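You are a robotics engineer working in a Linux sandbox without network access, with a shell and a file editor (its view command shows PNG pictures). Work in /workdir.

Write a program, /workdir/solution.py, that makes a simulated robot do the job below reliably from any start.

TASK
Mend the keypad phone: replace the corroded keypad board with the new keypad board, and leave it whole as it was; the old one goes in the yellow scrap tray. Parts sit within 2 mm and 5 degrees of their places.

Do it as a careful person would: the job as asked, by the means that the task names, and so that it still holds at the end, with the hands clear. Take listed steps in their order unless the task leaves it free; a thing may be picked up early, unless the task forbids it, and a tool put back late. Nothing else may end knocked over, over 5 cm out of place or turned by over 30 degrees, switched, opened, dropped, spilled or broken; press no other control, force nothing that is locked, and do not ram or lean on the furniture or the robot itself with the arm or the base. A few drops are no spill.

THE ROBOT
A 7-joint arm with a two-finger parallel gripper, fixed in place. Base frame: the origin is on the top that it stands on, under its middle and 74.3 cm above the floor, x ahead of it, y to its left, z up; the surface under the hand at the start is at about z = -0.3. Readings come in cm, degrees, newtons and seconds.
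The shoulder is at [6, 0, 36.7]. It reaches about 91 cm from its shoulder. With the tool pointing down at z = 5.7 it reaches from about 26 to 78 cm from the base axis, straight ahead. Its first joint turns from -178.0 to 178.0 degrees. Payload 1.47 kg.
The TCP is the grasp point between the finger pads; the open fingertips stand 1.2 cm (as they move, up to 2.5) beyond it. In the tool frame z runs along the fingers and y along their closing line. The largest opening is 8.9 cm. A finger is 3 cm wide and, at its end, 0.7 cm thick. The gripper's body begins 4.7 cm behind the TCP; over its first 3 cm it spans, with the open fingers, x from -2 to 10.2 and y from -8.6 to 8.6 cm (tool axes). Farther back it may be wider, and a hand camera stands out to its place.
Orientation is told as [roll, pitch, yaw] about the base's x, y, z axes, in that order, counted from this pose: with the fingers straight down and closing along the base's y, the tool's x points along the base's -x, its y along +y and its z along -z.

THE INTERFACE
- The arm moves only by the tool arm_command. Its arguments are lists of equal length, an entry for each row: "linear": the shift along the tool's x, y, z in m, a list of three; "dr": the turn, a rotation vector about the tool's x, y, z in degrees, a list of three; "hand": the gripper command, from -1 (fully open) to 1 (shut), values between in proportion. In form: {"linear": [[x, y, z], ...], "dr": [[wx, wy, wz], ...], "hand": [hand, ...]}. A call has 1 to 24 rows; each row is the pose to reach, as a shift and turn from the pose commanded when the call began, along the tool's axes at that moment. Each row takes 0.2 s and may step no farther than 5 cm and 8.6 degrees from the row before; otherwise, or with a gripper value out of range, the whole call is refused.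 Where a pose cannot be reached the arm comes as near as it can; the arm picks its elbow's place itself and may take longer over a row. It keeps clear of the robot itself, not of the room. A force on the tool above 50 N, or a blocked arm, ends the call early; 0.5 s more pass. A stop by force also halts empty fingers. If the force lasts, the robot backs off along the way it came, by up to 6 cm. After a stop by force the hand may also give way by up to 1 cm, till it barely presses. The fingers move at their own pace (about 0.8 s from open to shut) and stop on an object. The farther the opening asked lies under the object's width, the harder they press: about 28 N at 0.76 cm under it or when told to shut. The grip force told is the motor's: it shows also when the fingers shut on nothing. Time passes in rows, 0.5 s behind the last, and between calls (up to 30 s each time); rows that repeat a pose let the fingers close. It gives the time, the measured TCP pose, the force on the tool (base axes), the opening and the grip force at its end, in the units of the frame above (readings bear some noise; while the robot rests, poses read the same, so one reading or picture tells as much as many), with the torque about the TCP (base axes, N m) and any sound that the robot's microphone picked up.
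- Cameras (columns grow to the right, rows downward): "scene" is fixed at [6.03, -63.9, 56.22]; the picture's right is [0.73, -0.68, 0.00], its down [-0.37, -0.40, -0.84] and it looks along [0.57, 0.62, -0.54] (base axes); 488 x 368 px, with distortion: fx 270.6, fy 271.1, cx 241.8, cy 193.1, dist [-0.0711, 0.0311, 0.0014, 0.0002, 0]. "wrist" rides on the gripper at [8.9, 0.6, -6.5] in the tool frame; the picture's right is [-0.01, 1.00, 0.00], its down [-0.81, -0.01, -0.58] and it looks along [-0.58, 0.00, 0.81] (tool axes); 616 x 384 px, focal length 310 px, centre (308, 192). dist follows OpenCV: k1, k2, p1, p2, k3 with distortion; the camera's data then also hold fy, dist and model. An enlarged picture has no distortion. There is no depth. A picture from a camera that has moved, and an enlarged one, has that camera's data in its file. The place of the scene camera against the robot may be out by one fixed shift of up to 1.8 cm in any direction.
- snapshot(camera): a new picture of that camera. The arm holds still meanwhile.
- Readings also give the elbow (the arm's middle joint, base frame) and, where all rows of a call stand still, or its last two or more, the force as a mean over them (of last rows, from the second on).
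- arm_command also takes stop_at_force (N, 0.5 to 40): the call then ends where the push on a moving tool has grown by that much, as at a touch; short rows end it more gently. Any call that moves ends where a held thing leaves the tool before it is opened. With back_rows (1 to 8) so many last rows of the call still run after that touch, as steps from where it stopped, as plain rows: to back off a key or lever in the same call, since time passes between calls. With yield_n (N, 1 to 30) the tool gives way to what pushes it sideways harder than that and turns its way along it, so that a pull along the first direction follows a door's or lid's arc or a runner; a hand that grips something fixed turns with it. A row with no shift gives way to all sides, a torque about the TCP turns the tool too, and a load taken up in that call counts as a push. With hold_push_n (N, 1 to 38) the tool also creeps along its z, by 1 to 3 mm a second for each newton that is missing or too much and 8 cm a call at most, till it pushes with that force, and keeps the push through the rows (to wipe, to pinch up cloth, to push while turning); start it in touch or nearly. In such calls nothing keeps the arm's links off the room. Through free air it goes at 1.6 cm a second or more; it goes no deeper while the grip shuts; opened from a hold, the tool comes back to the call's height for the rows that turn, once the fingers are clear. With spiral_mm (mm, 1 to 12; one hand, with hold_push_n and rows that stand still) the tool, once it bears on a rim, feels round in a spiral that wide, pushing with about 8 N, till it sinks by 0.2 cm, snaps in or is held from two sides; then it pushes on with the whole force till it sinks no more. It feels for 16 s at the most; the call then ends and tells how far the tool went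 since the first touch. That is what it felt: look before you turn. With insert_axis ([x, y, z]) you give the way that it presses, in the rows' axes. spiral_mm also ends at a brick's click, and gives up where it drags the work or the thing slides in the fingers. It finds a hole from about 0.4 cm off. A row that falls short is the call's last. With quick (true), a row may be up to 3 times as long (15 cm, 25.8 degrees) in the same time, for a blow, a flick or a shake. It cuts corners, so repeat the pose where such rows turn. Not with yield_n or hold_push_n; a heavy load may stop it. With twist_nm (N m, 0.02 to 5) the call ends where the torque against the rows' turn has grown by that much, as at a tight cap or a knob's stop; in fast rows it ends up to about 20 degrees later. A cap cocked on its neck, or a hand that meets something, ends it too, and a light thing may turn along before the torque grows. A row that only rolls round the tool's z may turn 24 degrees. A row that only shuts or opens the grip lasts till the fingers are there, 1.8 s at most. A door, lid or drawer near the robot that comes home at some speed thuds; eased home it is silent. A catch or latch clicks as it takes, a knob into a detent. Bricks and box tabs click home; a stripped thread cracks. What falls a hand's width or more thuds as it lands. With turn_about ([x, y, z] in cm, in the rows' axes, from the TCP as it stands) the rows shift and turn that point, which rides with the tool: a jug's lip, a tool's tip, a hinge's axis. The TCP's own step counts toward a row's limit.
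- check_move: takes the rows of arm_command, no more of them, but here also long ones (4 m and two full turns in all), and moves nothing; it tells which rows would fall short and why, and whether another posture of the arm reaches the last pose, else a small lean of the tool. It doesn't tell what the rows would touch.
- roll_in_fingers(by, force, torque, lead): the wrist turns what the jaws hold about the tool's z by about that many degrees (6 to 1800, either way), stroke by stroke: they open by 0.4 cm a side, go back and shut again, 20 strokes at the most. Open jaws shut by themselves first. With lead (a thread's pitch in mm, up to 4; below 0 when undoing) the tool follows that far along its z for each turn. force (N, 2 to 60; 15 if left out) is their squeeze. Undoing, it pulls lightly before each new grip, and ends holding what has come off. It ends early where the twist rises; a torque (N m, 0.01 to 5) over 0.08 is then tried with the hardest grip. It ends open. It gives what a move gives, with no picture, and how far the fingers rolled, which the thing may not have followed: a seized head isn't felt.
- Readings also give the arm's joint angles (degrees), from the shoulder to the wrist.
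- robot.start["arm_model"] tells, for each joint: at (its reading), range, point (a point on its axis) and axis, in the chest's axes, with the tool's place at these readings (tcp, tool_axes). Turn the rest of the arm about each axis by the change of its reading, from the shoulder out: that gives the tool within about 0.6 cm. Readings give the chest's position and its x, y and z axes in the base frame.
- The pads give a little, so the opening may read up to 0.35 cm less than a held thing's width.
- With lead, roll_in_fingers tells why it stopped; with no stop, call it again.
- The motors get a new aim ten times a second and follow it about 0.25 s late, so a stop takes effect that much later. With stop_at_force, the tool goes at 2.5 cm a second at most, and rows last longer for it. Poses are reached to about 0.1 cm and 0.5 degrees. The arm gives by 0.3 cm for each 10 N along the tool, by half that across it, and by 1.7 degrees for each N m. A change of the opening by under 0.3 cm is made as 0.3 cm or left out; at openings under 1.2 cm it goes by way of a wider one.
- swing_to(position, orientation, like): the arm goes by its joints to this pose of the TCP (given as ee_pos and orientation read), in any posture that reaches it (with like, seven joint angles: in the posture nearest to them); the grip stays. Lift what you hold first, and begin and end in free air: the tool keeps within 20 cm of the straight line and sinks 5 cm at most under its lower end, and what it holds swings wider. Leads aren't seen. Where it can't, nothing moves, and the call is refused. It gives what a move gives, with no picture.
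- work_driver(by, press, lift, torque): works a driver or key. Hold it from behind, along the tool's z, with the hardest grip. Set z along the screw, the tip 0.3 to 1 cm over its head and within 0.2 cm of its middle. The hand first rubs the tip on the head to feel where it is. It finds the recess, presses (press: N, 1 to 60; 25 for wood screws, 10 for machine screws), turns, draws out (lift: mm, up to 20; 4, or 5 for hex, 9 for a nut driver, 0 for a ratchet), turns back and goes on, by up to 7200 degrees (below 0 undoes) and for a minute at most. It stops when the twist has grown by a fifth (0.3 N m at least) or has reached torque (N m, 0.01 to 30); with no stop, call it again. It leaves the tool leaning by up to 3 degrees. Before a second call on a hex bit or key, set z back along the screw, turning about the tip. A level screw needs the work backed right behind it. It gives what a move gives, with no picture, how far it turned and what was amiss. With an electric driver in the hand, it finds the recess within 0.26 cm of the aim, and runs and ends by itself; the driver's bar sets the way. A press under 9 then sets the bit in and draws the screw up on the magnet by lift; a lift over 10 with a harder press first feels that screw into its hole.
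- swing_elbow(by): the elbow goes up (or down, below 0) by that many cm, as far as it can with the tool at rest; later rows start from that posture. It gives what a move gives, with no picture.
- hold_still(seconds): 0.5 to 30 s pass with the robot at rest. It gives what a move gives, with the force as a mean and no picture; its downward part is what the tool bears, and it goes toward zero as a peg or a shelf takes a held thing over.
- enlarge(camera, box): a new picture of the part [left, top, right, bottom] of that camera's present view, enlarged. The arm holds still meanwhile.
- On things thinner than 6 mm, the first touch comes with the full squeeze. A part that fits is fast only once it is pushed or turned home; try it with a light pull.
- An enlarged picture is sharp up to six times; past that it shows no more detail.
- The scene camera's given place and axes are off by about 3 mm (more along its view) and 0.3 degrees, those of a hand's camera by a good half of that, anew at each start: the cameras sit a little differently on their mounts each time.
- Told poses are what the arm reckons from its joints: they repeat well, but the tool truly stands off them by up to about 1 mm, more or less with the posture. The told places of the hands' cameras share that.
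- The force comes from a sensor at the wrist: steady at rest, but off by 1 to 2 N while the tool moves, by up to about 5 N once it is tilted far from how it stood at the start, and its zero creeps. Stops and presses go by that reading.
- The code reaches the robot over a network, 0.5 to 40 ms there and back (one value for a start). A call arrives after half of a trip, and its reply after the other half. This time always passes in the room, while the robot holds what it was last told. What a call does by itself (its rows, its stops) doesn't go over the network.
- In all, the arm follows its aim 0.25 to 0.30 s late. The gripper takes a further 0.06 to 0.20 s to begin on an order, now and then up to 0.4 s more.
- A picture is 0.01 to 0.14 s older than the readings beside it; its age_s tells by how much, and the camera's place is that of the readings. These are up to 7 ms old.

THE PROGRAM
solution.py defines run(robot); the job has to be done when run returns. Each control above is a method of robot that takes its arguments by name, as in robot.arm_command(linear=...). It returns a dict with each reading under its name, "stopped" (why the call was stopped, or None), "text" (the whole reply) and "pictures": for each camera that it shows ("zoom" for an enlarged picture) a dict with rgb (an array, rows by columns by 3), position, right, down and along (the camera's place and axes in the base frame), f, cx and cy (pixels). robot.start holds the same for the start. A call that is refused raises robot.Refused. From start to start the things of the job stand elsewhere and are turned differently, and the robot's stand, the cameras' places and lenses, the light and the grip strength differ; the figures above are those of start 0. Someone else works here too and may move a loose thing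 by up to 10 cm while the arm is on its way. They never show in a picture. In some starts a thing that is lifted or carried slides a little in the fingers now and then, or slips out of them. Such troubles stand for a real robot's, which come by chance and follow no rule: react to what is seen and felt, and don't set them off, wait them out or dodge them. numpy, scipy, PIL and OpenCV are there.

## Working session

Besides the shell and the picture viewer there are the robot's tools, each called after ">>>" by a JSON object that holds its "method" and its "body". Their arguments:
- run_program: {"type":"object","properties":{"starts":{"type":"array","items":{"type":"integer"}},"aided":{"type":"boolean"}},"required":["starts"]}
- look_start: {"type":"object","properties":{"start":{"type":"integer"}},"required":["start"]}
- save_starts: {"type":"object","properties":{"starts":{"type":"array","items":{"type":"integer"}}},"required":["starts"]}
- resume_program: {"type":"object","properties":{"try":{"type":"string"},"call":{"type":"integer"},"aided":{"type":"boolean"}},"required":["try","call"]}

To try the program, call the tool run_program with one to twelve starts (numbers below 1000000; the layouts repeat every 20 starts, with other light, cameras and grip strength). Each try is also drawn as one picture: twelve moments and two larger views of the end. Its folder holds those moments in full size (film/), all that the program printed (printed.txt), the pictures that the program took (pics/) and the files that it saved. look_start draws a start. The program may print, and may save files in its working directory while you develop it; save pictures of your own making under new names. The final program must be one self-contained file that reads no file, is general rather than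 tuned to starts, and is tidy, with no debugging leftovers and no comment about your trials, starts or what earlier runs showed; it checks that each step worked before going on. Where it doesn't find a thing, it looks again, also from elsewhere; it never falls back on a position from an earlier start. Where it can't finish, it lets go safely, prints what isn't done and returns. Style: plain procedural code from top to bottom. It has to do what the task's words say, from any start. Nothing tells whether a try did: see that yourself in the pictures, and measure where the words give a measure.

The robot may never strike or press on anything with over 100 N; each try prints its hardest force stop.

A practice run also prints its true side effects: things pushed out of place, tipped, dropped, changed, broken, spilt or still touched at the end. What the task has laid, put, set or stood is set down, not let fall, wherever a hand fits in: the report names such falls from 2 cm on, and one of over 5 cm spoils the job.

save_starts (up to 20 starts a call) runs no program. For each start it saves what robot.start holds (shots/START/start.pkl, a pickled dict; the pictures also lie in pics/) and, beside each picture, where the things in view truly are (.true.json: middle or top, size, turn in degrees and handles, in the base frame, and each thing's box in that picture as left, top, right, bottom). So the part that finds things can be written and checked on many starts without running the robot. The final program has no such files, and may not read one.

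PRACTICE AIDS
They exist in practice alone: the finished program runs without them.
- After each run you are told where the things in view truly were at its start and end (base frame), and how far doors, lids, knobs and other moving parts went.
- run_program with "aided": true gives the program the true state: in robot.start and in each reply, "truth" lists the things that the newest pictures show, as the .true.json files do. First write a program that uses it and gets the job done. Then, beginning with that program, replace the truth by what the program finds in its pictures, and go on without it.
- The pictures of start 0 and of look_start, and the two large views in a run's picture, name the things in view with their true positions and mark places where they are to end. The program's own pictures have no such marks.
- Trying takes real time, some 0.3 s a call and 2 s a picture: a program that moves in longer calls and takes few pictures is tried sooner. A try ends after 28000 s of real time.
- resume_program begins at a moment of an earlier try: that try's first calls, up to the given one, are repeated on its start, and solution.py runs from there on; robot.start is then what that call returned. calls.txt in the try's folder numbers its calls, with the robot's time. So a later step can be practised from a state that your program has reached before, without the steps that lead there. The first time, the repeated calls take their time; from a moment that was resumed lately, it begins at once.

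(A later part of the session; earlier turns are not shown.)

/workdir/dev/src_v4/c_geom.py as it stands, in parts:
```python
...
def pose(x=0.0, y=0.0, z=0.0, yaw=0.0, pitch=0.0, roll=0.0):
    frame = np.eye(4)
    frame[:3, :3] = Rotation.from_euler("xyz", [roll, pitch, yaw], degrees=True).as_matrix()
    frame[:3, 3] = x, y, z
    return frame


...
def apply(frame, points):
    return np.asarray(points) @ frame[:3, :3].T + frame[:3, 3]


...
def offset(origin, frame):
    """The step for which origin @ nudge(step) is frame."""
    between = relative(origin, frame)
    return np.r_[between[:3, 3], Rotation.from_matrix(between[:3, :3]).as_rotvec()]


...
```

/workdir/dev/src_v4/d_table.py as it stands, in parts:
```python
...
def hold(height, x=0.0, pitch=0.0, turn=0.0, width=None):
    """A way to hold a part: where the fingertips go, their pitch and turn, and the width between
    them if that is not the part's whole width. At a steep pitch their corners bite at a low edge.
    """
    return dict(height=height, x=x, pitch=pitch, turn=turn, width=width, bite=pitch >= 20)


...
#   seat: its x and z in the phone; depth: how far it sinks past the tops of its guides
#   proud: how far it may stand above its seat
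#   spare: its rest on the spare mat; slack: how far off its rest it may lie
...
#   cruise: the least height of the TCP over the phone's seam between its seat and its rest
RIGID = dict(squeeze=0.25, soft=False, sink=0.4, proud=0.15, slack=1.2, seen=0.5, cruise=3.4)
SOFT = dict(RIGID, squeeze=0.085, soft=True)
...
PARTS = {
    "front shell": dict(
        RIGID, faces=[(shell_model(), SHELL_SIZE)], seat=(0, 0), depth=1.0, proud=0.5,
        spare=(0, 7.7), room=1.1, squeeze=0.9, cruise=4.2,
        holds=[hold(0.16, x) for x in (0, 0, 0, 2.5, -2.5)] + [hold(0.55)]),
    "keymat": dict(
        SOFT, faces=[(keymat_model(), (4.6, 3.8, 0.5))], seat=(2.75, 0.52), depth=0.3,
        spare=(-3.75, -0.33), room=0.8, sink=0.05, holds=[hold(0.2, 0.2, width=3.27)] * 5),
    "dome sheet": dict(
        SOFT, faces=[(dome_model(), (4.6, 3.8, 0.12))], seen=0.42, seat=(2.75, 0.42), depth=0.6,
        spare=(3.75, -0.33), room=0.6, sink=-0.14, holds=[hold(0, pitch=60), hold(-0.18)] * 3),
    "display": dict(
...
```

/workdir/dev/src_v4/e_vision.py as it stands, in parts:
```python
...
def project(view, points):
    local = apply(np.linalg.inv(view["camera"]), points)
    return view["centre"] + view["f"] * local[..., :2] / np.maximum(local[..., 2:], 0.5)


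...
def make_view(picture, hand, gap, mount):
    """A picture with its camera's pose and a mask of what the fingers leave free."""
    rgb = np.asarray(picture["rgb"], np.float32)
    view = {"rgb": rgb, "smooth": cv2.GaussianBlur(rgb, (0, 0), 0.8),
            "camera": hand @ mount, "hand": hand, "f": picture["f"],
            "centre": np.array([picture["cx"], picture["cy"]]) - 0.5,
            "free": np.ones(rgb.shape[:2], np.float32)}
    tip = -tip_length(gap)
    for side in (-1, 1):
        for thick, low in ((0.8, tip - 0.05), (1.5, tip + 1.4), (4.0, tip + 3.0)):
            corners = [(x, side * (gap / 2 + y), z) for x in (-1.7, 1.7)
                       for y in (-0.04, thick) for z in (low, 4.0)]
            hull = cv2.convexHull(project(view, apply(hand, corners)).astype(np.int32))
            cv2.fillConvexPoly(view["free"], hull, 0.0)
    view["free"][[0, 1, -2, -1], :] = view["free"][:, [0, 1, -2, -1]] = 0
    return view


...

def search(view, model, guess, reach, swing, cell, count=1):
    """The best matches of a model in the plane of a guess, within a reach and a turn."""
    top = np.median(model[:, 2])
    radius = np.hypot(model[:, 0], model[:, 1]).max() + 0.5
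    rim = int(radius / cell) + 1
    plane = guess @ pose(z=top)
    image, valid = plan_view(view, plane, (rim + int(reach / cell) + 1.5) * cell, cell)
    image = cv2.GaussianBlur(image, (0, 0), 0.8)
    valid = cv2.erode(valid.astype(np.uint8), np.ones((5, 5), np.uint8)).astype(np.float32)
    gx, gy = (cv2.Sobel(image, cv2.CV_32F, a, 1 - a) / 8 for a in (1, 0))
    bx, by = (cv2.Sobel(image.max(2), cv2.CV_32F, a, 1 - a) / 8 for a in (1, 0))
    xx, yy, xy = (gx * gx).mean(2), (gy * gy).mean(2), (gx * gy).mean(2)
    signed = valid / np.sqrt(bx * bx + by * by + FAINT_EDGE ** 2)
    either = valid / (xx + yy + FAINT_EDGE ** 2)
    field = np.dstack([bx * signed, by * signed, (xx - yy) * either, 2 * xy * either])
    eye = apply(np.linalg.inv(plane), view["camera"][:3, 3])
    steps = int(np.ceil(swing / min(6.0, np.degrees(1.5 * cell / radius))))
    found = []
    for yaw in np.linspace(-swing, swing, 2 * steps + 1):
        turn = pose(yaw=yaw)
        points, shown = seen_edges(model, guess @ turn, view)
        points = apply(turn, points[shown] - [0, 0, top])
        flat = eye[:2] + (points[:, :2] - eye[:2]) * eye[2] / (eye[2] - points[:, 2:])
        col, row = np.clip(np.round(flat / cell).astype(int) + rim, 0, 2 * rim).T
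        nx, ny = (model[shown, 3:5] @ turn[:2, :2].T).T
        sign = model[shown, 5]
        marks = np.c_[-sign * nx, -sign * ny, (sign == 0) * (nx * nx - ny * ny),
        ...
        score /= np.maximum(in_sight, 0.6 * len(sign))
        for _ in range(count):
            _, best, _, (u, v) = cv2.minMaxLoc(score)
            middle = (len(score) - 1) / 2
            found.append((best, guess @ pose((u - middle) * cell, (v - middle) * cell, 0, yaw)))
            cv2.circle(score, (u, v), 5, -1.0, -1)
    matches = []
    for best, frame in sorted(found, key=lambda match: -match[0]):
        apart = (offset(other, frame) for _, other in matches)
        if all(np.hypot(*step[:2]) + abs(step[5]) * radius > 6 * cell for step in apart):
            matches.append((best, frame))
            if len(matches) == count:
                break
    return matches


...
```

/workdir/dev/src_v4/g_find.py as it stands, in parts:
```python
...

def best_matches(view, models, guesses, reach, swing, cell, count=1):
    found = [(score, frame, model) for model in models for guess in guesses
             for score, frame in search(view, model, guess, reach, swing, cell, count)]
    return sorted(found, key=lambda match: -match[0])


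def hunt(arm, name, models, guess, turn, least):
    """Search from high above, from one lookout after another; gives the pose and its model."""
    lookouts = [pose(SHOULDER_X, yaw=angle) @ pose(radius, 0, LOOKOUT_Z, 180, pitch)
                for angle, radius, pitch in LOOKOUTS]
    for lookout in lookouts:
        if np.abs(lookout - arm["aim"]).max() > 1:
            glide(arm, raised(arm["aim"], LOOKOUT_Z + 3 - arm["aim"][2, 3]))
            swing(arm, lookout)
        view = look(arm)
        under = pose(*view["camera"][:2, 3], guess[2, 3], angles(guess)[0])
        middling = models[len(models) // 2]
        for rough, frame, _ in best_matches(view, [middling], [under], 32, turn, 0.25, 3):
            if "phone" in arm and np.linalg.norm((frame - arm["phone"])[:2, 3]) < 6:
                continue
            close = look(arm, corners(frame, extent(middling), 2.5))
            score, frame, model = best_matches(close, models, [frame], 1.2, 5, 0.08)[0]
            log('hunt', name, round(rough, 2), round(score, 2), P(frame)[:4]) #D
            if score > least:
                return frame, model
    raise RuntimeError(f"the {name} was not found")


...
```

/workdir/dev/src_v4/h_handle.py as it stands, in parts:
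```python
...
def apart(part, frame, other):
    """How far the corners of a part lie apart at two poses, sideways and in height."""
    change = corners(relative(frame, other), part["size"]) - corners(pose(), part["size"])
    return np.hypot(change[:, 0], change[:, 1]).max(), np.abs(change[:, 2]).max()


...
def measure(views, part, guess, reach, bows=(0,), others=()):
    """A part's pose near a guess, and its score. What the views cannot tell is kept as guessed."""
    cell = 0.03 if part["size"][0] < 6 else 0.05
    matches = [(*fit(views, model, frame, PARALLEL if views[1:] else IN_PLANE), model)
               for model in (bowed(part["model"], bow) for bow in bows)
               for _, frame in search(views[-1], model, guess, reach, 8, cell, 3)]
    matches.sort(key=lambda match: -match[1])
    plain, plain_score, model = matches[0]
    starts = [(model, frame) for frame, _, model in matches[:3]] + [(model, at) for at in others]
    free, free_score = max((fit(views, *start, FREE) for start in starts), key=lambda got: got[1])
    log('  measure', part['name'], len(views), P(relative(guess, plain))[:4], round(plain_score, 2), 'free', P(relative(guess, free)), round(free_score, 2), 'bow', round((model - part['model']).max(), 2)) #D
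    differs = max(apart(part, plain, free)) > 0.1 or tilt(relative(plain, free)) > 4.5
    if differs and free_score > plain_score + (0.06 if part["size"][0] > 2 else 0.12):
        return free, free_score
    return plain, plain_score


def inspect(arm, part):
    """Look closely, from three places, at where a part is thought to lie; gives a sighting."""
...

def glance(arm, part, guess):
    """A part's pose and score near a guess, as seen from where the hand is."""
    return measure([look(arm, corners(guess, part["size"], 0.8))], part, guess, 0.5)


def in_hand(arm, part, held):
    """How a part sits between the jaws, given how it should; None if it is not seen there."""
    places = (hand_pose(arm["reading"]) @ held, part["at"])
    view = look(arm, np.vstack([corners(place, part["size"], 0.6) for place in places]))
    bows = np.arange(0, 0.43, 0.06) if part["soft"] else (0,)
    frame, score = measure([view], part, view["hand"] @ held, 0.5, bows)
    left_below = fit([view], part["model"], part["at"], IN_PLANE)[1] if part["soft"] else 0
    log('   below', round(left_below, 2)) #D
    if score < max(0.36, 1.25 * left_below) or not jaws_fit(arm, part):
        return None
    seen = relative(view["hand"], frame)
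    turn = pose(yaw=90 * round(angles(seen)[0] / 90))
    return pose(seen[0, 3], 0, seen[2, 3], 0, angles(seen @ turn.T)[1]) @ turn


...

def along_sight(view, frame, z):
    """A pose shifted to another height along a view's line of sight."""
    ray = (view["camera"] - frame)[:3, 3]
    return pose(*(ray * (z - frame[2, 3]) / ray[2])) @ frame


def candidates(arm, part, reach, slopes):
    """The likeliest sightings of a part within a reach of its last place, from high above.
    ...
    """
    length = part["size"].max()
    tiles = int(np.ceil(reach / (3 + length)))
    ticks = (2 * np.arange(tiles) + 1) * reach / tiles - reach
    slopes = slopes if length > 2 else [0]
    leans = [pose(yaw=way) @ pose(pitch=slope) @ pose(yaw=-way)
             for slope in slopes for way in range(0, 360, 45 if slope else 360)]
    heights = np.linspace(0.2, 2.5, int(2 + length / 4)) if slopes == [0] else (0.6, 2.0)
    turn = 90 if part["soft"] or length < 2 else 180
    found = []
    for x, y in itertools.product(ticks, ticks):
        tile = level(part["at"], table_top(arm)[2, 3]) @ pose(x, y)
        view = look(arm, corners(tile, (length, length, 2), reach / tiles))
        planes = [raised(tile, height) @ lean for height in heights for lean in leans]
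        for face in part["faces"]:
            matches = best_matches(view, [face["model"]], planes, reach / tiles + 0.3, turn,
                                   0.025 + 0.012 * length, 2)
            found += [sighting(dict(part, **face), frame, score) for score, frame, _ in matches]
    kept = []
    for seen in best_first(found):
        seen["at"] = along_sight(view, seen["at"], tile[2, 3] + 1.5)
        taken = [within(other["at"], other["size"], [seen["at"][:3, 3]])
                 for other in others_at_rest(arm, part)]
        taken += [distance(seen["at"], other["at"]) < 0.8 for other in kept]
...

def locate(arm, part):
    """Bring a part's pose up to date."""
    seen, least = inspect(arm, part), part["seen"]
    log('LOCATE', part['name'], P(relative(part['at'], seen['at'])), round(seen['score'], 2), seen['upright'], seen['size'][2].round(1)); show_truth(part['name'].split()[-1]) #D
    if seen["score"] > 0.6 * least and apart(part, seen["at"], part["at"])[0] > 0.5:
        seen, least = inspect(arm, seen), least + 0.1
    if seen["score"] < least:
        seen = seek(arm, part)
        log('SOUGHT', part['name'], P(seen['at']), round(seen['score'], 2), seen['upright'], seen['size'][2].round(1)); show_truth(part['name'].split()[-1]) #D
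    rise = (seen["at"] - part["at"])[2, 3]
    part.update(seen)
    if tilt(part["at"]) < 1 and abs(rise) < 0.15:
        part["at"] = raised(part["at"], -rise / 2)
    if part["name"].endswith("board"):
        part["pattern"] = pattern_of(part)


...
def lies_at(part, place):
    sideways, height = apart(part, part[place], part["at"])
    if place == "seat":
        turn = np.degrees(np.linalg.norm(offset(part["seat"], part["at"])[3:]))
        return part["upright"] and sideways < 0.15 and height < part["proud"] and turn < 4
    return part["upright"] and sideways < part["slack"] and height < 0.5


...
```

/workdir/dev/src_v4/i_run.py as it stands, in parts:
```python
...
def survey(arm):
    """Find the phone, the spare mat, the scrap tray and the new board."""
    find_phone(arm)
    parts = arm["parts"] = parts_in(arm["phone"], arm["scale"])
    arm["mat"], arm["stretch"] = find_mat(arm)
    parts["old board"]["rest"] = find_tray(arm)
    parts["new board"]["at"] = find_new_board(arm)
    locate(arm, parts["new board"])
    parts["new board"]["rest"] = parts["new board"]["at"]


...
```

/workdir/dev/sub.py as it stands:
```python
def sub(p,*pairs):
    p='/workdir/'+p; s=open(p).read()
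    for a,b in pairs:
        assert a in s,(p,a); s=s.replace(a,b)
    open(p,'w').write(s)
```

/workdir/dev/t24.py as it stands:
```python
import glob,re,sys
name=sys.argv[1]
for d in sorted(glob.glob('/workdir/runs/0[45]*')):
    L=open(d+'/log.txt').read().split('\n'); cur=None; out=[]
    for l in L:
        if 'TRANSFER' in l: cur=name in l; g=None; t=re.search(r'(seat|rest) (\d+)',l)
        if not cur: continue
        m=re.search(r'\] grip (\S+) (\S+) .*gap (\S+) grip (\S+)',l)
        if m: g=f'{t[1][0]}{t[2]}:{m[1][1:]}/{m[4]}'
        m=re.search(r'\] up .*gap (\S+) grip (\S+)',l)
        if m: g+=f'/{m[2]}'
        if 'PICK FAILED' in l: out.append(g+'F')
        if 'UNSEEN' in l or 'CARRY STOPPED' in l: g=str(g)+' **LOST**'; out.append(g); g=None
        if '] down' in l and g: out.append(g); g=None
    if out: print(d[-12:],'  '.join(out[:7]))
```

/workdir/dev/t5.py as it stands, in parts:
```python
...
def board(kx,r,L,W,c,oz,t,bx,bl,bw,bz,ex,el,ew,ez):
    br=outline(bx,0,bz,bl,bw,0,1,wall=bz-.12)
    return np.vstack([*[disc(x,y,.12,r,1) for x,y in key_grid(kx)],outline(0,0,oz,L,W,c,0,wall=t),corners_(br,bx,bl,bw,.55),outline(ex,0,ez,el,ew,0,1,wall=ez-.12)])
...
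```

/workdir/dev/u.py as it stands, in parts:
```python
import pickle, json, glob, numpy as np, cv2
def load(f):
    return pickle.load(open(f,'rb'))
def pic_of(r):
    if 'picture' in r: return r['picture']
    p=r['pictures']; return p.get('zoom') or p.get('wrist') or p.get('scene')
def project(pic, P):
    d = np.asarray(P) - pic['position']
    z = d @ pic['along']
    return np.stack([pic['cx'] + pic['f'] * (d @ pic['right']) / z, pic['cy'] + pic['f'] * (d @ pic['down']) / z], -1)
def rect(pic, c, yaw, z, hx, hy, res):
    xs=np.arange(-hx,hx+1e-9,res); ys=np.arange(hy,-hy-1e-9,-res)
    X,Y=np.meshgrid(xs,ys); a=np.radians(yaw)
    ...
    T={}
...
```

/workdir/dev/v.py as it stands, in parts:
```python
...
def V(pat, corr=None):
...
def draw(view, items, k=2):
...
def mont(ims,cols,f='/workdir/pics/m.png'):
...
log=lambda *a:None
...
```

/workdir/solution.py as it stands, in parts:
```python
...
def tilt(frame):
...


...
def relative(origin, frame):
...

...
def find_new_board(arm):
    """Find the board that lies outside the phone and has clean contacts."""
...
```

```bash
cd /workdir/dev; python - <<'E'
from v import *
ims=[]
for n in (16,17,18,19):
    w=V(f'052_start308/0{n}_*')[0]
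    ims.append(draw(w,[],1))
mont(ims,2)
E
```

```text
(no output)
```

View /workdir/pics/m.png

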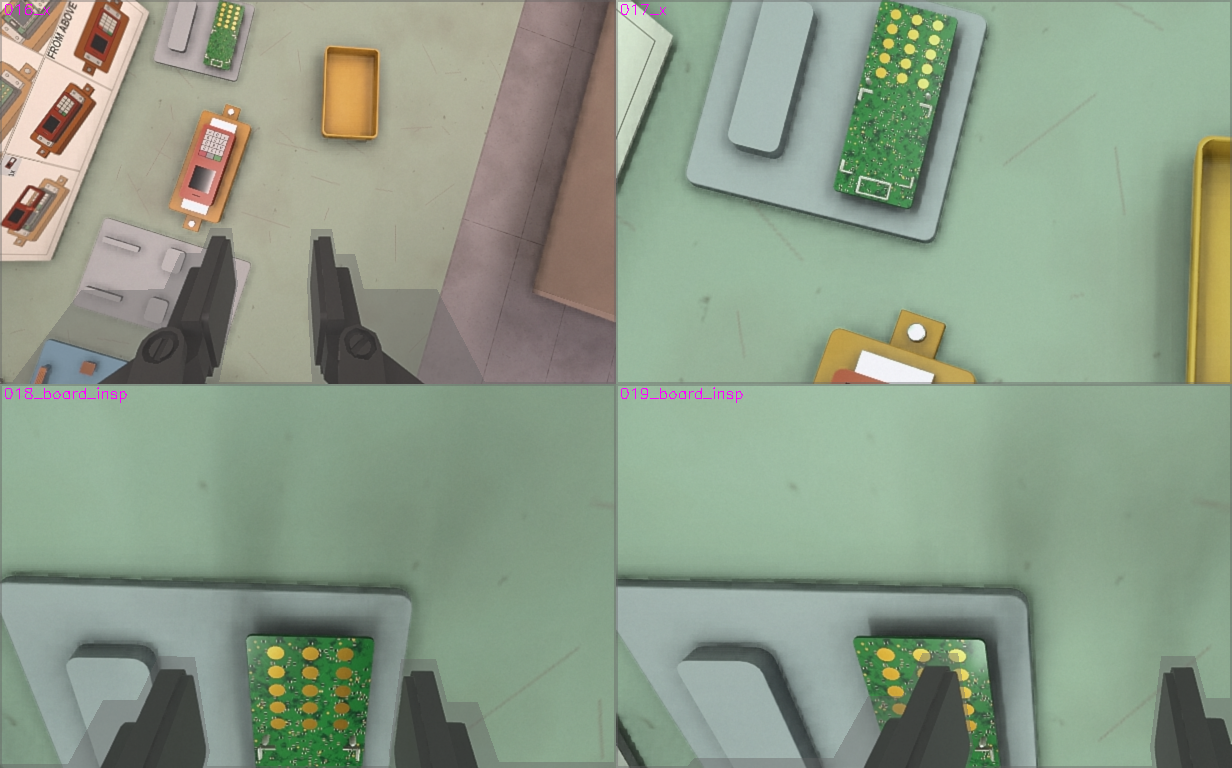

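```bash
cd /workdir; bash dev/L 052_start304 | awk '/TRANSFER display seat 0/{p=1} p{print} /TRANSFER keymat seat 5/{exit}' | grep -E 'TRANSFER|FAILED|grip [-.]|TRUE (small|rubber)|measure (disp|keym).* 1 |  ?at |STOP' | grep -v dome| cut -c1-150; echo;  bash dev/L 052_start305 | awk '/TRANSFER keymat seat 0/{p=1} p{print} /TRANSFER front/{if(p)exit}' | grep -E 'TRANSFER|FAILED|\] grip|CHECK' | cut -c1-150;  bash dev/L 052_start305 'TRANSFER (display|new board) seat'
```

```text
[799|137] TRANSFER display seat 0 [-2.996 -12.47 -2.479 .119 -. .] False
[811|137] grip .004 .004 [40.61, 12.31, 2.08] [-.1, .0, .0] F [-.5, -.3, .7] gap 3.24 grip 18.3 []
[814|138] measure display 1 [-.002 .046 . 1.019] .91 free [-.044 .045 .041 .975 .043 -.045] .95 bow .0
[814|138] TRUE small display [40.6, 12.3, .8] [4.0, 3.2, .3] .0 0 [.6, 1.0]
[818|139] measure display 1 [.004 -.01 . .618] .9 free [-.04 -.01 .04 .644 -.041 .034] .97 bow .0
[822|139] at [-.032 .037 .071 .003 -.002 -.1]
[833|142] TRUE small display [43.6, 24.7, 2.2] [4.0, 3.2, .3] -1.0 2 [2.0, 2.5]
[833|142] TRANSFER display seat 1 [-.103 .03 .069 .274 2.756 -.123] False
[855|142] STOPPED [43.77, 24.57, 4.86] [-.2, 2.7, -.3] F [-.8, -.2, 1.3] gap 3.04 grip .0 ['stopped in row 4: the held thing left the tool; th']
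[856|142] grip .204 .159 [43.78, 24.73, 4.78] [-.2, 2.6, -.3] F [-.8, -1.9, 4.9] gap 3.04 grip .7 []
[856|142] PICK FAILED display 
[867|145] TRUE small display [43.6, 24.8, 2.2] [4.0, 3.2, .3] -1.0 2 [2.0, 2.5]
[867|145] TRANSFER display seat 2 [-.099 .112 .061 -.235 2.958 .441] False
[880|145] grip .004 .017 [43.74, 24.75, 4.61] [.2, 3.1, -.5] F [-.3, -.8, .6] gap 3.24 grip 17.8 []
[883|146] measure display 1 [.001 -.06 -. .832] .85 free [.015 -.061 -.022 .744 -.64 -.498] .97 bow .0
[883|146] TRUE small display [43.6, 24.8, 3.4] [4.0, 3.2, .3] .0 2 [3.1, 3.6]
[886|147] measure display 1 [-.002 -.01 -. .619] .86 free [.012 -.011 -.021 .61 -.615 -.203] .95 bow .0
[893|147] at [-.003 -.007 .126 -.096 -.147 -.2]
[896|148] measure display 1 [. -.01 -. .603] .86 free [.013 -.01 -.022 .559 -.616 -.174] .97 bow .0
[904|148] at [.007 -.017 .126 -.096 -.147 -.2]
[907|149] measure display 1 [.002 -.01 -. .56] .87 free [.015 -.01 -.022 .523 -.631 -.162] .98 bow .0
[920|149] at [.056 .031 .037 -.097 .153 .2]
[931|152] TRUE small display [43.7, 24.7, 2.2] [4.0, 3.2, .3] -1.0 0 [2.0, 2.3]
[931|152] TRANSFER display seat 3 [-.002 .005 -.01 .162 . -.] True
[940|155] TRANSFER new board seat 0 [-.056 -.005 .062 .117 . -.] True
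[991|161] grip .066 -.025 [31.09, 25.35, 2.97] [.1, .0, 4.0] F [-.5, -.2, 1.1] gap 3.56 grip .5 []
[994|162] up [31.09, 25.34, 4.11] [.0, .0, 4.1] F [-.5, -.4, .6] gap 3.56 grip .7 []
[1010|163] down [48.13, 24.73, 4.38] [.0, -.4, -.6] F [-.3, -.4, 1.2] gap 3.56 grip .5 ['stopped in row 7: the force on the tool changed by']
[1011|163] at [-.011 .059 .103 -.102 -.399 .]
[1031|169] TRUE rubber keymat [23.0, 25.4, 1.0] [4.4, 3.6, .5] -1.0 0 [.7, 1.2]
[1031|169] TRANSFER keymat seat 0 [-25.266 .49 -1.379 .01 . -.] False
[1044|169] grip .040 .006 [23.13, 25.39, 3.44] [.0, -.2, -.5] F [-.2, -.7, .8] gap 3.08 grip .3 []
[1047|170] measure keymat 1 [-.298 .104 -. .25] .29 free [.782 .049 -1.069 .315 -.046 -.01] .72 bow .0
[1047|170] up [23.15, 25.32, 4.49] [.0, -.2, -.5] F [-.3, -.5, .8] gap 3.04 grip .1 []
[1047|170] TRUE rubber keymat [23.0, 25.4, 1.0] [4.4, 3.6, .5] -1.0 0 [.7, 1.2]
[1047|170] PICK FAILED keymat 
[1059|173] TRUE rubber keymat [23.0, 25.4, 1.0] [4.4, 3.6, .5] .0 0 [.7, 1.2]
[1059|173] TRANSFER keymat seat 1 [-25.277 .46 -1.366 .445 . -.] False
[1069|173] grip .040 .013 [23.13, 25.37, 3.44] [.0, -.1, .0] F [-.1, -.4, .9] gap 3.08 grip .1 []
[1072|174] measure keymat 1 [-.279 -.073 -. .27] .29 free [.807 -.022 -1.077 .253 -.177 .06] .72 bow .0
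[1072|174] up [23.12, 25.41, 4.5] [.0, -.1, .0] F [-.2, -.3, .9] gap 3.04 grip .2 []
[1072|174] TRUE rubber keymat [23.0, 25.4, 1.0] [4.4, 3.6, .5] .0 0 [.7, 1.2]
[1072|174] PICK FAILED keymat 
[1084|177] TRUE rubber keymat [23.0, 25.4, 1.0] [4.4, 3.6, .5] .0 0 [.7, 1.2]
[1084|177] TRANSFER keymat seat 2 [-25.274 .461 -1.343 .898 . -.] False
[1107|177] grip .080 .019 [23.14, 25.34, 3.51] [.0, -.1, .4] F [-.1, -.6, .9] gap 3.04 grip .5 []
[1110|178] measure keymat 1 [-.269 .006 -. .183] .3 free [-.172 -. -.078 -.217 5.175 -.36] .55 bow .0
[1110|178] up [23.11, 25.37, 4.56] [.0, -.1, .4] F [-.4, -.7, .6] gap 3.04 grip .1 []
[1110|178] TRUE rubber keymat [23.0, 25.4, 1.0] [4.4, 3.6, .5] .0 0 [.7, 1.2]
[1110|178] PICK FAILED keymat 
[1132|184] TRUE rubber keymat [23.0, 25.3, 1.0] [4.4, 3.6, .5] .0 0 [.7, 1.2]
[1132|184] TRANSFER keymat seat 3 [-25.253 .443 -1.344 1.151 . .] False
[1153|184] grip .080 .011 [23.14, 25.32, 3.48] [.0, .0, .6] F [-.2, -.7, .4] gap 3.04 grip .0 []
[1156|185] measure keymat 1 [-.274 -.112 -. .272] .3 free [.811 -.065 -1.079 .049 -.121 -.039] .72 bow .0
[1156|185] up [23.12, 25.37, 4.52] [.0, .0, .6] F [-.1, -.8, .6] gap 3.04 grip .0 []
[1156|185] TRUE rubber keymat [23.0, 25.3, 1.0] [4.4, 3.6, .5] .0 0 [.7, 1.2]
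[1156|185] PICK FAILED keymat 
[1168|188] TRUE rubber keymat [23.0, 25.4, 1.0] [4.4, 3.6, .5] 1.0 0 [.7, 1.2]
[1168|188] TRANSFER keymat seat 4 [-25.228 .427 -1.38 1.355 -. .] False
[1178|188] grip .040 -.004 [23.18, 25.34, 3.41] [.0, .0, .6] F [.1, -.8, 1.0] gap 3.08 grip .3 []
[1181|189] measure keymat 1 [-.029 .011 -. .08] .93 free [.015 .011 -.045 .075 -.422 -.016] .95 bow .0
[1181|189] up [23.15, 25.33, 4.51] [-.1, .0, .6] F [-.1, -.9, .9] gap 3.08 grip .6 []
[1181|189] TRUE rubber keymat [23.0, 25.3, 2.0] [4.4, 3.6, .5] 1.0 0 [1.8, 2.3]
[1186|190] measure keymat 1 [-.001 -.012 -. .381] .92 free [.054 -.012 -.056 .379 -.51 -.053] .95 bow .0
[1192|190] at [.042 .017 -.049 .098 .099 .1]
[1203|193] TRUE rubber keymat [48.3, 24.7, 2.3] [4.4, 3.6, .5] .0 0 [2.1, 2.6]
[1203|193] TRANSFER keymat seat 5 [.014 .014 .002 .422 . .] True

[743|141] TRANSFER keymat seat 0 [-24.961 .714 -1.18 -.662 . .] False
[763|141] grip .079 .022 [65.38, 35.09, 3.78] [-.1, -.1, -134.9] F [-.2, -.2, .4] gap 2.96 grip .7 []
[766|142] PICK FAILED keymat 
[778|145] TRANSFER keymat seat 1 [-24.965 .694 -1.181 -.592 . .] False
[788|145] grip .039 .012 [65.36, 35.07, 3.75] [-.1, .1, -134.9] F [-.4, .3, .8] gap 3.0 grip .2 []
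[819|150] TRANSFER keymat seat 2 [-.034 .021 -.019 -.157 -. -.] True
[828|153] CHECK [-.156 -.026 .074 .003 . .] .69
[838|156] TRANSFER new board seat 0 [-.036 .022 -.077 .082 .072 -1.484] True
[847|159] TRANSFER earpiece seat 0 [-.069 -.022 .123 -.25 . -.] True
[856|162] TRANSFER display seat 0 [-.133 -.022 .161 -.027 2.642 -.254] False
[869|162] grip .000 -.003 [50.66, 20.97, 4.73] [-.4, 2.9, -134.1] F [-.2, .3, .4] gap 3.16 grip 18.2 []
[940|172] TRANSFER display seat 1 [-.025 -.042 .037 .129 . .] True
[949|175] TRANSFER keymat seat 0 [-.068 -.001 .085 -.236 . -.] True
[959|178] TRANSFER front shell seat 0 [-18.959 8.714 -.652 -.575 . .] False
[486|102] TRANSFER new board seat 0 [20.663 2.619 -.906 2.75 . .] False
[554|108] TRANSFER new board seat 1 [-.091 -.007 .034 .082 .001 .] True
[605|119] TRANSFER new board seat 0 [-.101 -.004 .04 -.072 .001 .] True
[614|122] TRANSFER display seat 0 [-3.119 -12.478 -2.361 .136 . -.] False
[666|127] TRANSFER display seat 1 [-.126 .005 .026 -.028 . .] True
[675|130] TRANSFER new board seat 0 [-.088 .011 .037 .006 .001 .] True
[838|156] TRANSFER new board seat 0 [-.036 .022 -.077 .082 .072 -1.484] True
[856|162] TRANSFER display seat 0 [-.133 -.022 .161 -.027 2.642 -.254] False
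[940|172] TRANSFER display seat 1 [-.025 -.042 .037 .129 . .] True
```

```bash
cd /workdir; bash dev/L 052_start306 | awk '/TRANSFER dome sheet seat 1/{p=1} p{print} /TRANSFER keymat seat 2/{exit}' | grep -vE 'below|TRUE|measure' | cut -c1-170
```

```text
[878|161] TRANSFER dome sheet seat 1 [-.118 -.041 .16 .111 4.886 -.266] False
[881|161] lean 51.0 [6.3, 31.4, -17.7, 164.3, -45.0, -46.6, -7.1]
[888|162] top -.012
[891|162] rehearsed 0 3.577 3.56
[896|162] miss [-.021 .015 -.003 .196 .4 -.045] [-5.8, 62.2, -12.6, 156.6, -47.0, -84.7, -23.8]
[897|162] grip .102 .024 [37.89, 6.18, 4.75] [.2, 51.2, -139.1] F [.2, 1.4, 3.9] gap 3.56 grip .4 []
[908|166] up [37.95, 6.19, 5.83] [.1, 51.2, -139.1] F [.4, .8, 2.2] gap 3.56 grip .1 []
[908|166] PICK FAILED dome sheet bite 
[920|169] LOCATE dome sheet [.175 -.039 -.16 -1.45 -4.878 .388] .69 True .1
[920|169] TRANSFER dome sheet seat 2 [.048 -.071 -.015 -1.311 . -.] False
[926|169] lean 51.0 [-55.6, 40.7, 52.1, 169.3, 11.4, -36.3, -65.9]
[932|170] REACH [37.76, 6.13, 5.49] [.0, 51.2, -140.8] F [.5, .6, 2.2] gap .88 grip .0 ['out of reach, approached as far as the arm can: ro']
[933|170] top .618
[945|170] rehearsed 3 3.577 3.6
[951|170] REACH [37.75, 6.05, 5.49] [.1, 50.7, -140.8] F [.7, .8, 2.6] gap 4.28 grip .0 ['out of reach, approached as far as the arm can: ro']
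[951|170] BLOCKED [37.75, 6.05, 5.49] [.1, 50.7, -140.8] F [.7, .8, 2.6] gap 4.28 grip .0 ['out of reach, approached as far as the arm can: ro']
[961|173] CHECK [.099 .086 -.065 .174 . -.] .85
[970|176] LOCATE dome sheet [.067 .011 -.054 .081 . .] .76 True .1
[970|176] TRANSFER dome sheet seat 3 [.105 -.041 -.041 -1.23 . .] False
[973|176] lean 51.0 [-53.1, 38.7, 47.4, 169.6, 4.1, -36.4, -60.2]
[979|177] REACH [37.72, 6.11, 5.62] [-.1, 51.4, -140.8] F [.4, .6, 2.5] gap .99 grip .1 ['out of reach, approached as far as the arm can: ro']
[980|177] top .748
[992|177] rehearsed 3 3.577 3.6
[995|177] REACH [37.74, 6.12, 5.43] [-.1, 50.9, -140.8] F [.7, .6, 2.5] gap 4.28 grip .0 ['out of reach, approached as far as the arm can: ro']
[995|177] BLOCKED [37.74, 6.12, 5.43] [-.1, 50.9, -140.8] F [.7, .6, 2.5] gap 4.28 grip .0 ['out of reach, approached as far as the arm can: ro']
[1005|180] LOCATE dome sheet [.018 .01 -.01 -.023 . -.] .82 True .1
[1005|180] TRANSFER dome sheet seat 4 [.064 -.037 -.046 -1.253 . -.] True
[1014|183] LOCATE keymat [.002 .002 .022 -.002 . -.] .84 True .5
[1014|183] TRANSFER keymat seat 0 [-25.302 .736 -1.394 -.462 . -.] False
[1018|183] rehearsed 0 3.067 3.08
[1029|183] miss [-.018 -.008 .011 -.012 -. -.1] [20.3, 46.0, 3.1, 102.6, -4.1, 31.6, -14.1]
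[1030|183] grip .032 .021 [58.13, 22.45, 3.44] [-.1, .0, -140.0] F [.5, -.3, .7] gap 3.12 grip .1 []
[1033|184] up [58.13, 22.48, 4.5] [-.1, .0, -140.0] F [.1, -.5, .4] gap 3.08 grip .0 []
[1033|184] PICK FAILED keymat 
[1045|187] LOCATE keymat [.036 -.026 -.015 -.061 . .] .81 True .5
[1045|187] TRANSFER keymat seat 1 [-25.266 .71 -1.401 -.523 . .] False
[1049|187] rehearsed 0 3.067 3.08
[1070|187] miss [-.022 -.022 .019 .049 -. -.1] [19.9, 46.0, 3.5, 102.7, -4.6, 31.5, -13.7]
[1071|187] grip .032 .039 [58.08, 22.46, 3.43] [-.1, .0, -140.0] F [.2, -.8, .8] gap 3.12 grip .6 []
[1074|188] up [58.07, 22.44, 4.47] [-.1, .0, -140.0] F [.1, -.6, .1] gap 3.12 grip .5 []
[1100|189] hover [.003 .033 .439 -.074 -. .3] [8.2, 17.5, 1.8, 155.9, -7.2, 6.5, -23.4]
[1101|189] down [38.45, 6.55, 4.79] [.3, .0, -139.6] F [-.4, -.5, 1.0] gap 3.12 grip .8 []
[1102|189] at [-.015 .074 -.051 -.074 -. .3]
[1113|192] LOCATE keymat [.063 .041 -.035 -.073 . -.] .72 True .5
[1113|192] TRANSFER keymat seat 2 [.063 .041 -.017 -.073 . -.] True
```

```bash
cd /workdir/dev; cat > t28.py <<'E'
"""verdicts near the seat"""
from v import *
import re
num=lambda s:[float(x) for x in re.findall(r'-?\d+\.?\d*(?:e-?\d+)?',s)]
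for name,key in (('display','small display'),('earpiece','earpiece'),('dome sheet','dome'),('keymat','keymat'),('new board','new keypad')):
  rows=[]
  for d in sorted(glob.glob('/workdir/runs/04[89]*')+glob.glob('/workdir/runs/05*')):
    if name=='keymat' and 'start200' in d: continue
    for l in open(d+'/log.txt'):
        if f'measure {name} 3' in l:
            m=re.search(r' 3 \[(.*?)\] (\S+) free \[(.*?)\] (\S+) bow (\S+)',l); me=(float(m[2]),float(m[4]),num(m[3])[4:])
        if 'TRUE' in l and key in l: tl=num(l.split('TRUE')[1])[7]
        m=re.search(rf'TRANSFER {name} seat (\d+) \[(.*?)\] (\w+)',l)
        if m:
            r=num(m[2])
            if np.hypot(*r[:2])<.5:
                s,h=apart(dict(size=PARTS[name]['faces'][0][1]),pose(),pose(*r))
                rows.append((round(s,3),round(h,3),m[3],tl,d[-12:],np.round(r,2),me))
  print(name,len(rows),'side pct',np.percentile([r[0] for r in rows if r[3]==0],[50,90,100]),'free tilt',np.percentile([np.abs(r[6][2]) for r in rows if r[3]==0],[50,90,100],axis=0).T)
  for r in sorted(rows,key=lambda r:r[0]):
    if (r[0]>.11 and r[3]==0) or (r[3]>0 and r[0]<.2) or (r[2]=='False' and r[3]==0): print('  ',*r)
E
python t28.py; python t24.py keymat | tail -30
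```

```text
display 71 side pct [0.043 0.07  0.121] free tilt [[0.198 0.512 0.964]
 [0.169 0.473 1.137]]
   0.121 0.174 False 2.0 052_start304 [-0.1   0.03  0.07  0.27  2.76 -0.12] (0.54, 0.77, [2.756, -0.123])
   0.121 0.038 True 0.0 052_start306 [ 0.07  0.08 -0.04  0.33  0.   -0.  ] (0.88, 0.88, [0.054, -0.075])
   0.127 0.026 True 2.0 052_start305 [-0.13  0.    0.03 -0.03  0.    0.  ] (0.7, 0.93, [2.611, -0.022])
   0.138 0.265 False 2.0 052_start305 [-0.13 -0.02  0.16 -0.03  2.64 -0.25] (0.56, 0.68, [2.642, -0.254])
   0.159 0.182 False 2.0 052_start304 [-0.1   0.11  0.06 -0.24  2.96  0.44] (0.58, 0.69, [2.958, 0.441])
earpiece 68 side pct [0.045 0.073 0.12 ] free tilt [[ 2.396  8.879 17.903]
 [ 1.617  6.89  10.22 ]]
   0.015 0.006 True 2.0 051_start212 [-0.    0.01  0.01 -0.72  0.   -0.  ] (0.56, 0.74, [4.349, 0.166])
   0.111 0.05 True 0.0 052_start306 [ 0.04  0.09 -0.05 -1.16  0.   -0.  ] (0.45, 0.67, [2.816, 10.22])
   0.12 0.064 True 0.0 050_start202 [-0.1   0.01  0.06  1.52  0.   -0.  ] (0.52, 0.58, [-4.767, -7.399])
dome sheet 62 side pct [0.052 0.136 0.171] free tilt [[0.251 0.47  0.794]
 [0.133 0.346 0.556]]
   0.111 0.0 True 0.0 s/049_start2 [ 0.07  0.04  0.   -0.61  0.   -0.  ] (0.85, 0.86, [0.137, -0.041])
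   0.111 0.003 True 0.0 052_start300 [-0.03 -0.04  0.   -1.19  0.    0.  ] (0.68, 0.69, [0.465, 0.14])
   0.111 0.366 False 5.0 052_start301 [-0.09 -0.    0.16  0.36  5.   -0.22] (0.38, 0.64, [4.997, -0.217])
   0.112 0.013 True 0.0 052_start308 [-0.07 -0.04  0.01 -0.59  0.   -0.  ] (0.71, 0.74, [0.478, 0.02])
   0.128 0.01 True 0.0 050_start207 [ 0.12  0.01 -0.01 -0.15  0.   -0.  ] (0.59, 0.59, [0.271, -0.208])
   0.128 0.33 False 5.0 052_start301 [-0.11 -0.01  0.13 -0.24  4.55 -0.56] (0.35, 0.7, [4.549, -0.559])
   0.129 0.328 False 5.0 051_start215 [-0.12 -0.02  0.14 -0.01  4.76  0.06] (0.4, 0.74, [4.756, 0.064])
   0.135 0.325 False 5.0 050_start207 [-0.12 -0.02  0.14 -0.05  4.51 -0.23] (0.37, 0.77, [4.514, -0.231])
   0.135 0.042 True 0.0 052_start302 [ 0.02 -0.07 -0.04 -1.36  0.    0.  ] (0.85, 0.85, [0.185, -0.011])
   0.136 0.365 False 5.0 052_start306 [-0.12 -0.04  0.16  0.11  4.89 -0.27] (0.43, 0.88, [4.886, -0.266])
   0.137 0.046 True 0.0 052_start306 [ 0.06 -0.04 -0.05 -1.25  0.   -0.  ] (0.82, 0.84, [0.268, -0.326])
   0.145 0.31 False 5.0 052_start301 [-0.13 -0.01  0.12  0.13  4.71 -0.03] (0.35, 0.72, [4.713, -0.026])
   0.151 0.311 False 5.0 s/049_start2 [-0.13  0.06  0.13 -0.1   4.4  -0.19] (0.41, 0.88, [4.396, -0.188])
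   0.154 0.377 False 5.0 052_start302 [-0.13  0.    0.18 -0.34  4.87 -0.18] (0.32, 0.71, [4.871, -0.18])
   0.154 0.015 False 0.0 052_start306 [ 0.05 -0.07 -0.02 -1.31  0.   -0.  ] (0.69, 0.7, [0.126, -0.393])
   0.156 0.317 False 5.0 052_start301 [-0.11  0.07  0.12  0.37  4.75 -0.22] (0.36, 0.76, [4.749, -0.224])
   0.161 0.364 False 5.0 052_start301 [-0.14  0.01  0.16  0.23  4.9  -0.2 ] (0.36, 0.74, [4.903, -0.204])
   0.17 0.048 False 0.0 052_start301 [ 0.05  0.12 -0.05  0.82 -0.   -0.  ] (0.71, 0.71, [0.011, -0.033])
   0.171 0.387 False 5.0 s/049_start2 [-0.15 -0.03  0.19 -0.22  4.73 -0.21] (0.4, 0.81, [4.734, -0.209])
   0.171 0.041 False 0.0 052_start306 [ 0.1  -0.04 -0.04 -1.23  0.    0.  ] (0.76, 0.76, [0.23, 0.094])
   0.177 0.308 False 5.0 052_start301 [-0.05  0.14  0.11 -0.72  4.45 -0.58] (0.37, 0.69, [4.449, -0.577])
   0.185 0.372 False 5.0 052_start301 [-0.16 -0.    0.16  0.35  4.85 -0.52] (0.36, 0.78, [4.851, -0.515])
   0.191 0.38 False 5.0 052_start301 [-0.17 -0.02  0.16 -0.37  4.76 -0.79] (0.34, 0.7, [4.759, -0.789])
   0.197 0.389 False 5.0 052_start301 [-0.18 -0.    0.16 -0.25  4.92 -0.87] (0.34, 0.68, [4.918, -0.866])
   0.199 0.399 False 5.0 052_start302 [-0.19 -0.01  0.2   0.03  4.82 -0.1 ] (0.33, 0.81, [4.817, -0.104])
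keymat 68 side pct [0.046 0.08  0.095] free tilt [[0.147 0.434 0.864]
 [0.158 0.378 0.816]]
   0.149 0.212 False 3.0 051_start214 [-0.13 -0.04  0.09  0.34  2.82  0.13] (0.61, 0.81, [2.825, 0.128])
   0.173 0.235 False 4.0 051_start213 [-0.16  0.03  0.09  0.15  3.5   0.04] (0.58, 0.82, [3.502, 0.041])
new board 108 side pct [0.046 0.069 0.104] free tilt [[0.155 0.331 0.506]
 [0.173 0.446 1.484]]
050_start202 r0:.056/0.9/1.0  s0:.056/1.1/1.0
050_start203 r0:.035/1.1/0.8  s0:.035/1.2/1.2
050_start204 r0:.035/0.5/0.2  s0:.035/0.7/0.7
050_start205 r0:.046/1.2/0.4  s0:.046/0.5/0.1
050_start206 r0:.025/1.2/1.4  s0:.025/0.7/1.5
050_start207 r0:.051/0.9/1.1  s0:.051/0.6/1.6
050_start208 r0:.045/0.3/0.0  s0:.065/0.6/0.0F  s1:.065/0.8/0.3
050_start209 r0:.014/0.9/1.2  s0:.014/0.2/0.7
050_start210 r0:.035/2.0F  r1:.035/0.7/1.0  s0:.035/0.9/1.6
050_start211 r0:.030/0.4/0.4  s0:.070/1.1/0.7
051_start212 r0:.033/1.4/0.1F  r1:.073/26.2F  r2:.033/2.0/0.0F  r3:.033/1.1/0.5  s1:.033/0.7/0.1
051_start213 r1:.030/0.5/0.3  s0:.070/1.6/1.8  s1:.030/1.5/0.8
051_start214 r0:.042/27.9F  r2:.002/1.6/1.1  s1:.042/1.9/1.4  s2:.142/3.3/1.7F
051_start215 r1:.080/1.4/0.2  s1:.080/0.7/0.4
051_start216 r0:.037/1.7/0.8  s1:.037/0.8/0.9
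051_start217 r1:.020/0.3/0.2 **LOST**  r2:.070/0.3/0.4  s0:.070/0.6/0.5
051_start218 r1:.056/0.7/0.5  s1:.056/0.9/1.0
051_start220 r1:.059/1.3/1.2  s0:.059/1.1/1.6
052_start300 r0:.076/0.9/1.2  s0:.036/0.6/0.1
052_start301 r0:.043/1.0/0.8  s0:.073/0.6/0.5
052_start302 r0:.019/0.9/1.0  s0:.059/0.5/0.8
052_start303 r0:.052/1.2/0.5  s0:.052/0.8/1.2
052_start304 r0:.040/0.2/1.2  s0:.040/0.3/0.1F  s1:.040/0.1/0.2F  s2:.080/0.5/0.1F  s3:.080/0.0/0.0F  s4:.040/0.3/0.6
052_start305 r0:.039/0.3/0.5  s0:.079/0.7/0.1F  s1:.039/0.2/0.2
052_start306 r0:.032/1.5/0.6  s0:.032/0.1/0.0F  s1:.032/0.6/0.5
052_start307 r0:.075/0.8/0.5  s0:.075/0.1/0.2
052_start308 r0:.057/1.5/0.7  s0:.057/0.4/0.4
052_start315 r0:.041/0.7/0.5  s0:.071/0.8/1.4
052_start316 r0:.060/1.1/1.0  s0:.060/0.8/0.7
052_start319 r0:.044/0.8/1.3  s0:.044/0.1/0.3
```

```bash
cd /workdir; cat > /tmp/e.py <<'E'
import sys; sys.path.insert(0,'dev')
from sub import sub
sub('src/h_handle.py',
('''    return np.hypot(change[:, 0], change[:, 1]).max(), np.abs(change[:, 2]).max()''',
 '''    return np.hypot(change[:, 0], change[:, 1]).max(), np.ptp([0, *change[:, 2]])'''),
('''    differs = max(apart(part, plain, free)) > 0.1 or tilt(relative(plain, free)) > 4.5
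''','''    noise = 0.07 if views[1:] else 0.1
    differs = max(apart(part, plain, free)) > noise or tilt(relative(plain, free)) > 4.5
'''),
('''        return None
    seen = relative(view["hand"], frame)
''','''        return None
    if part["soft"]:  # bowed, it looks smaller and so farther off than it is
        frame = along_sight(view, frame, (view["hand"] @ held)[2, 3])
    seen = relative(view["hand"], frame)
'''),
('''def along_sight(view, frame, z):
    """A pose shifted to another height along a view's line of sight."""
    ray = (view["camera"] - frame)[:3, 3]
    return pose(*(ray * (z - frame[2, 3]) / ray[2])) @ frame


''',''),
('''def glance(arm, part, guess):''','''def along_sight(view, frame, z):
    """A pose shifted to another height along a view's line of sight."""
    ray = (view["camera"] - frame)[:3, 3]
    return pose(*(ray * (z - frame[2, 3]) / ray[2])) @ frame


def glance(arm, part, guess):'''),
('''        return part["upright"] and sideways < 0.15 and height < part["proud"] and turn < 4''',
 '''        return part["upright"] and sideways < part["play"] and height < part["proud"] and turn < 4'''),
('''def locate(arm, part):
    """Bring a part's pose up to date."""
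    seen, least = inspect(arm, part), part["seen"]''','''def locate(arm, part, doubt=0.0):
    """Bring a part's pose up to date. With some doubt, it takes a better match to trust it."""
    seen, least = inspect(arm, part), part["seen"] + doubt'''),
('''        seen, least = inspect(arm, seen), least + 0.1''','''        seen, least = inspect(arm, seen), max(least, part["seen"] + 0.1)'''),
)
sub('src/d_table.py',
('''#   proud: how far it may stand above its seat''','''#   play, proud: how far it may stand beside and above its seat'''),
('''RIGID = dict(squeeze=0.25, soft=False, sink=0.4, proud=0.15, slack=1.2, seen=0.5, cruise=3.4)''',
 '''RIGID = dict(squeeze=0.25, soft=False, sink=0.4, play=0.15, proud=0.15, slack=1.2, seen=0.5,
             cruise=3.4)'''),
('''        spare=(-3.75, -0.33), room=0.8, sink=0.05, holds=[hold(0.2, 0.2, width=3.27)] * 5),''',
 '''        spare=(-3.75, -0.33), room=0.8, sink=0.05,
        holds=[hold(height, 0.2, width=3.27) for height in (0.2, 0.17, 0.2, 0.2, 0.2)]),'''),
('''        spare=(3.75, -0.33), room=0.6, sink=-0.14, holds=[hold(0, pitch=60), hold(-0.18)] * 3),''',
 '''        spare=(3.75, -0.33), room=0.6, sink=-0.14, play=0.22,
        holds=[hold(0, pitch=60), hold(-0.18)] * 3),'''),
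)
sub('src/i_run.py',
('''    parts["new board"]["at"] = find_new_board(arm)
    locate(arm, parts["new board"])
    parts["new board"]["rest"] = parts["new board"]["at"]
''','''    board = parts["new board"]
    board["at"] = find_new_board(arm)
    locate(arm, board, doubt=0.17)  # its contacts alone would also fit it end for end
    board["rest"] = board["at"]
'''))
E
python /tmp/e.py; python dev/build.py final; awk 'length>100' solution.py; wc solution.py
python - <<'E'
import ast,re
s=open('/workdir/solution.py').read(); t=ast.parse(s)
names=[n.name for n in t.body if isinstance(n,ast.FunctionDef)]+[x.id for n in t.body if isinstance(n,ast.Assign) for x in n.targets]
used=[n.id for n in ast.walk(t) if isinstance(n,ast.Name) and isinstance(n.ctx,ast.Load)]
print('unused',[n for n in names if n not in used])
import builtins
for f in t.body:
    if isinstance(f,ast.FunctionDef):
        st={n.id for n in ast.walk(f) if isinstance(n,ast.Name) and isinstance(n.ctx,ast.Store)}|{a.arg for n in ast.walk(f) if isinstance(n,ast.arguments) for a in n.args+([n.vararg] if n.vararg else [])+([n.kwarg] if n.kwarg else [])}
        ld={n.id for n in ast.walk(f) if isinstance(n,ast.Name) and isinstance(n.ctx,ast.Load)}
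        u=st-ld-{'_'}; und=ld-st-set(names)-set(dir(builtins))-{'np','cv2','itertools','Rotation'}; sh=st&set(names)
        if u or und or sh: print(f.name,'unused',u,'undefined',und,'shadows',sh)
E
```

```text
 1340  7928 61742 solution.py
unused ['run']
make_view unused set() undefined set() shadows {'corners'}
seen_edges unused set() undefined set() shadows {'facing'}
search unused set() undefined set() shadows {'apart', 'swing'}
best_matches unused set() undefined set() shadows {'swing'}
hunt unused {'rough'} undefined set() shadows set()
run unused set() undefined {'problem'} shadows set()
```

```bash
cd /workdir; cat > /tmp/e.py <<'E'
import sys; sys.path.insert(0,'dev')
from sub import sub
sub('src/e_vision.py',
('''            corners = [(x, side * (gap / 2 + y), z) for x in (-1.7, 1.7)
                       for y in (-0.04, thick) for z in (low, 4.0)]
            hull = cv2.convexHull(project(view, apply(hand, corners)).astype(np.int32))''',
 '''            block = [(x, side * (gap / 2 + y), z) for x in (-1.7, 1.7)
                     for y in (-0.04, thick) for z in (low, 4.0)]
            hull = cv2.convexHull(project(view, apply(hand, block)).astype(np.int32))'''),
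('''def search(view, model, guess, reach, swing, cell, count=1):
    """The best matches of a model in the plane of a guess, within a reach and a turn."""''',
 '''def search(view, model, guess, reach, arc, cell, count=1):
    """The best matches of a model in the plane of a guess, within a reach and an arc of turn."""'''),
('np.ceil(swing / min','np.ceil(arc / min'),
('np.linspace(-swing, swing,','np.linspace(-arc, arc,'),
('''        apart = (offset(other, frame) for _, other in matches)
        if all(np.hypot(*step[:2]) + abs(step[5]) * radius > 6 * cell for step in apart):''',
 '''        offsets = (offset(other, frame) for _, other in matches)
        if all(np.hypot(*step[:2]) + abs(step[5]) * radius > 6 * cell for step in offsets):'''))
sub('src/g_find.py',
('guesses, reach, swing, cell, count=1):','guesses, reach, arc, cell, count=1):'),
('guess, reach, swing, cell, count)]','guess, reach, arc, cell, count)]'),
('for rough, frame, _ in best_matches(view, [middling], [under], 32, turn, 0.25, 3):','for _, frame in search(view, middling, under, 32, arc, 0.25, 3):'),
('def hunt(arm, name, models, guess, turn, least):','def hunt(arm, name, models, guess, arc, least):'),
('round(rough, 2), round(score, 2)','round(_, 2), round(score, 2)'))
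sub('src/h_handle.py',
('    turn = 90 if part["soft"] or length < 2 else 180','    arc = 90 if part["soft"] or length < 2 else 180'),
('reach / tiles + 0.3, turn,','reach / tiles + 0.3, arc,'))
E
python /tmp/e.py; python dev/build.py dev
```

```text
(no output)
```

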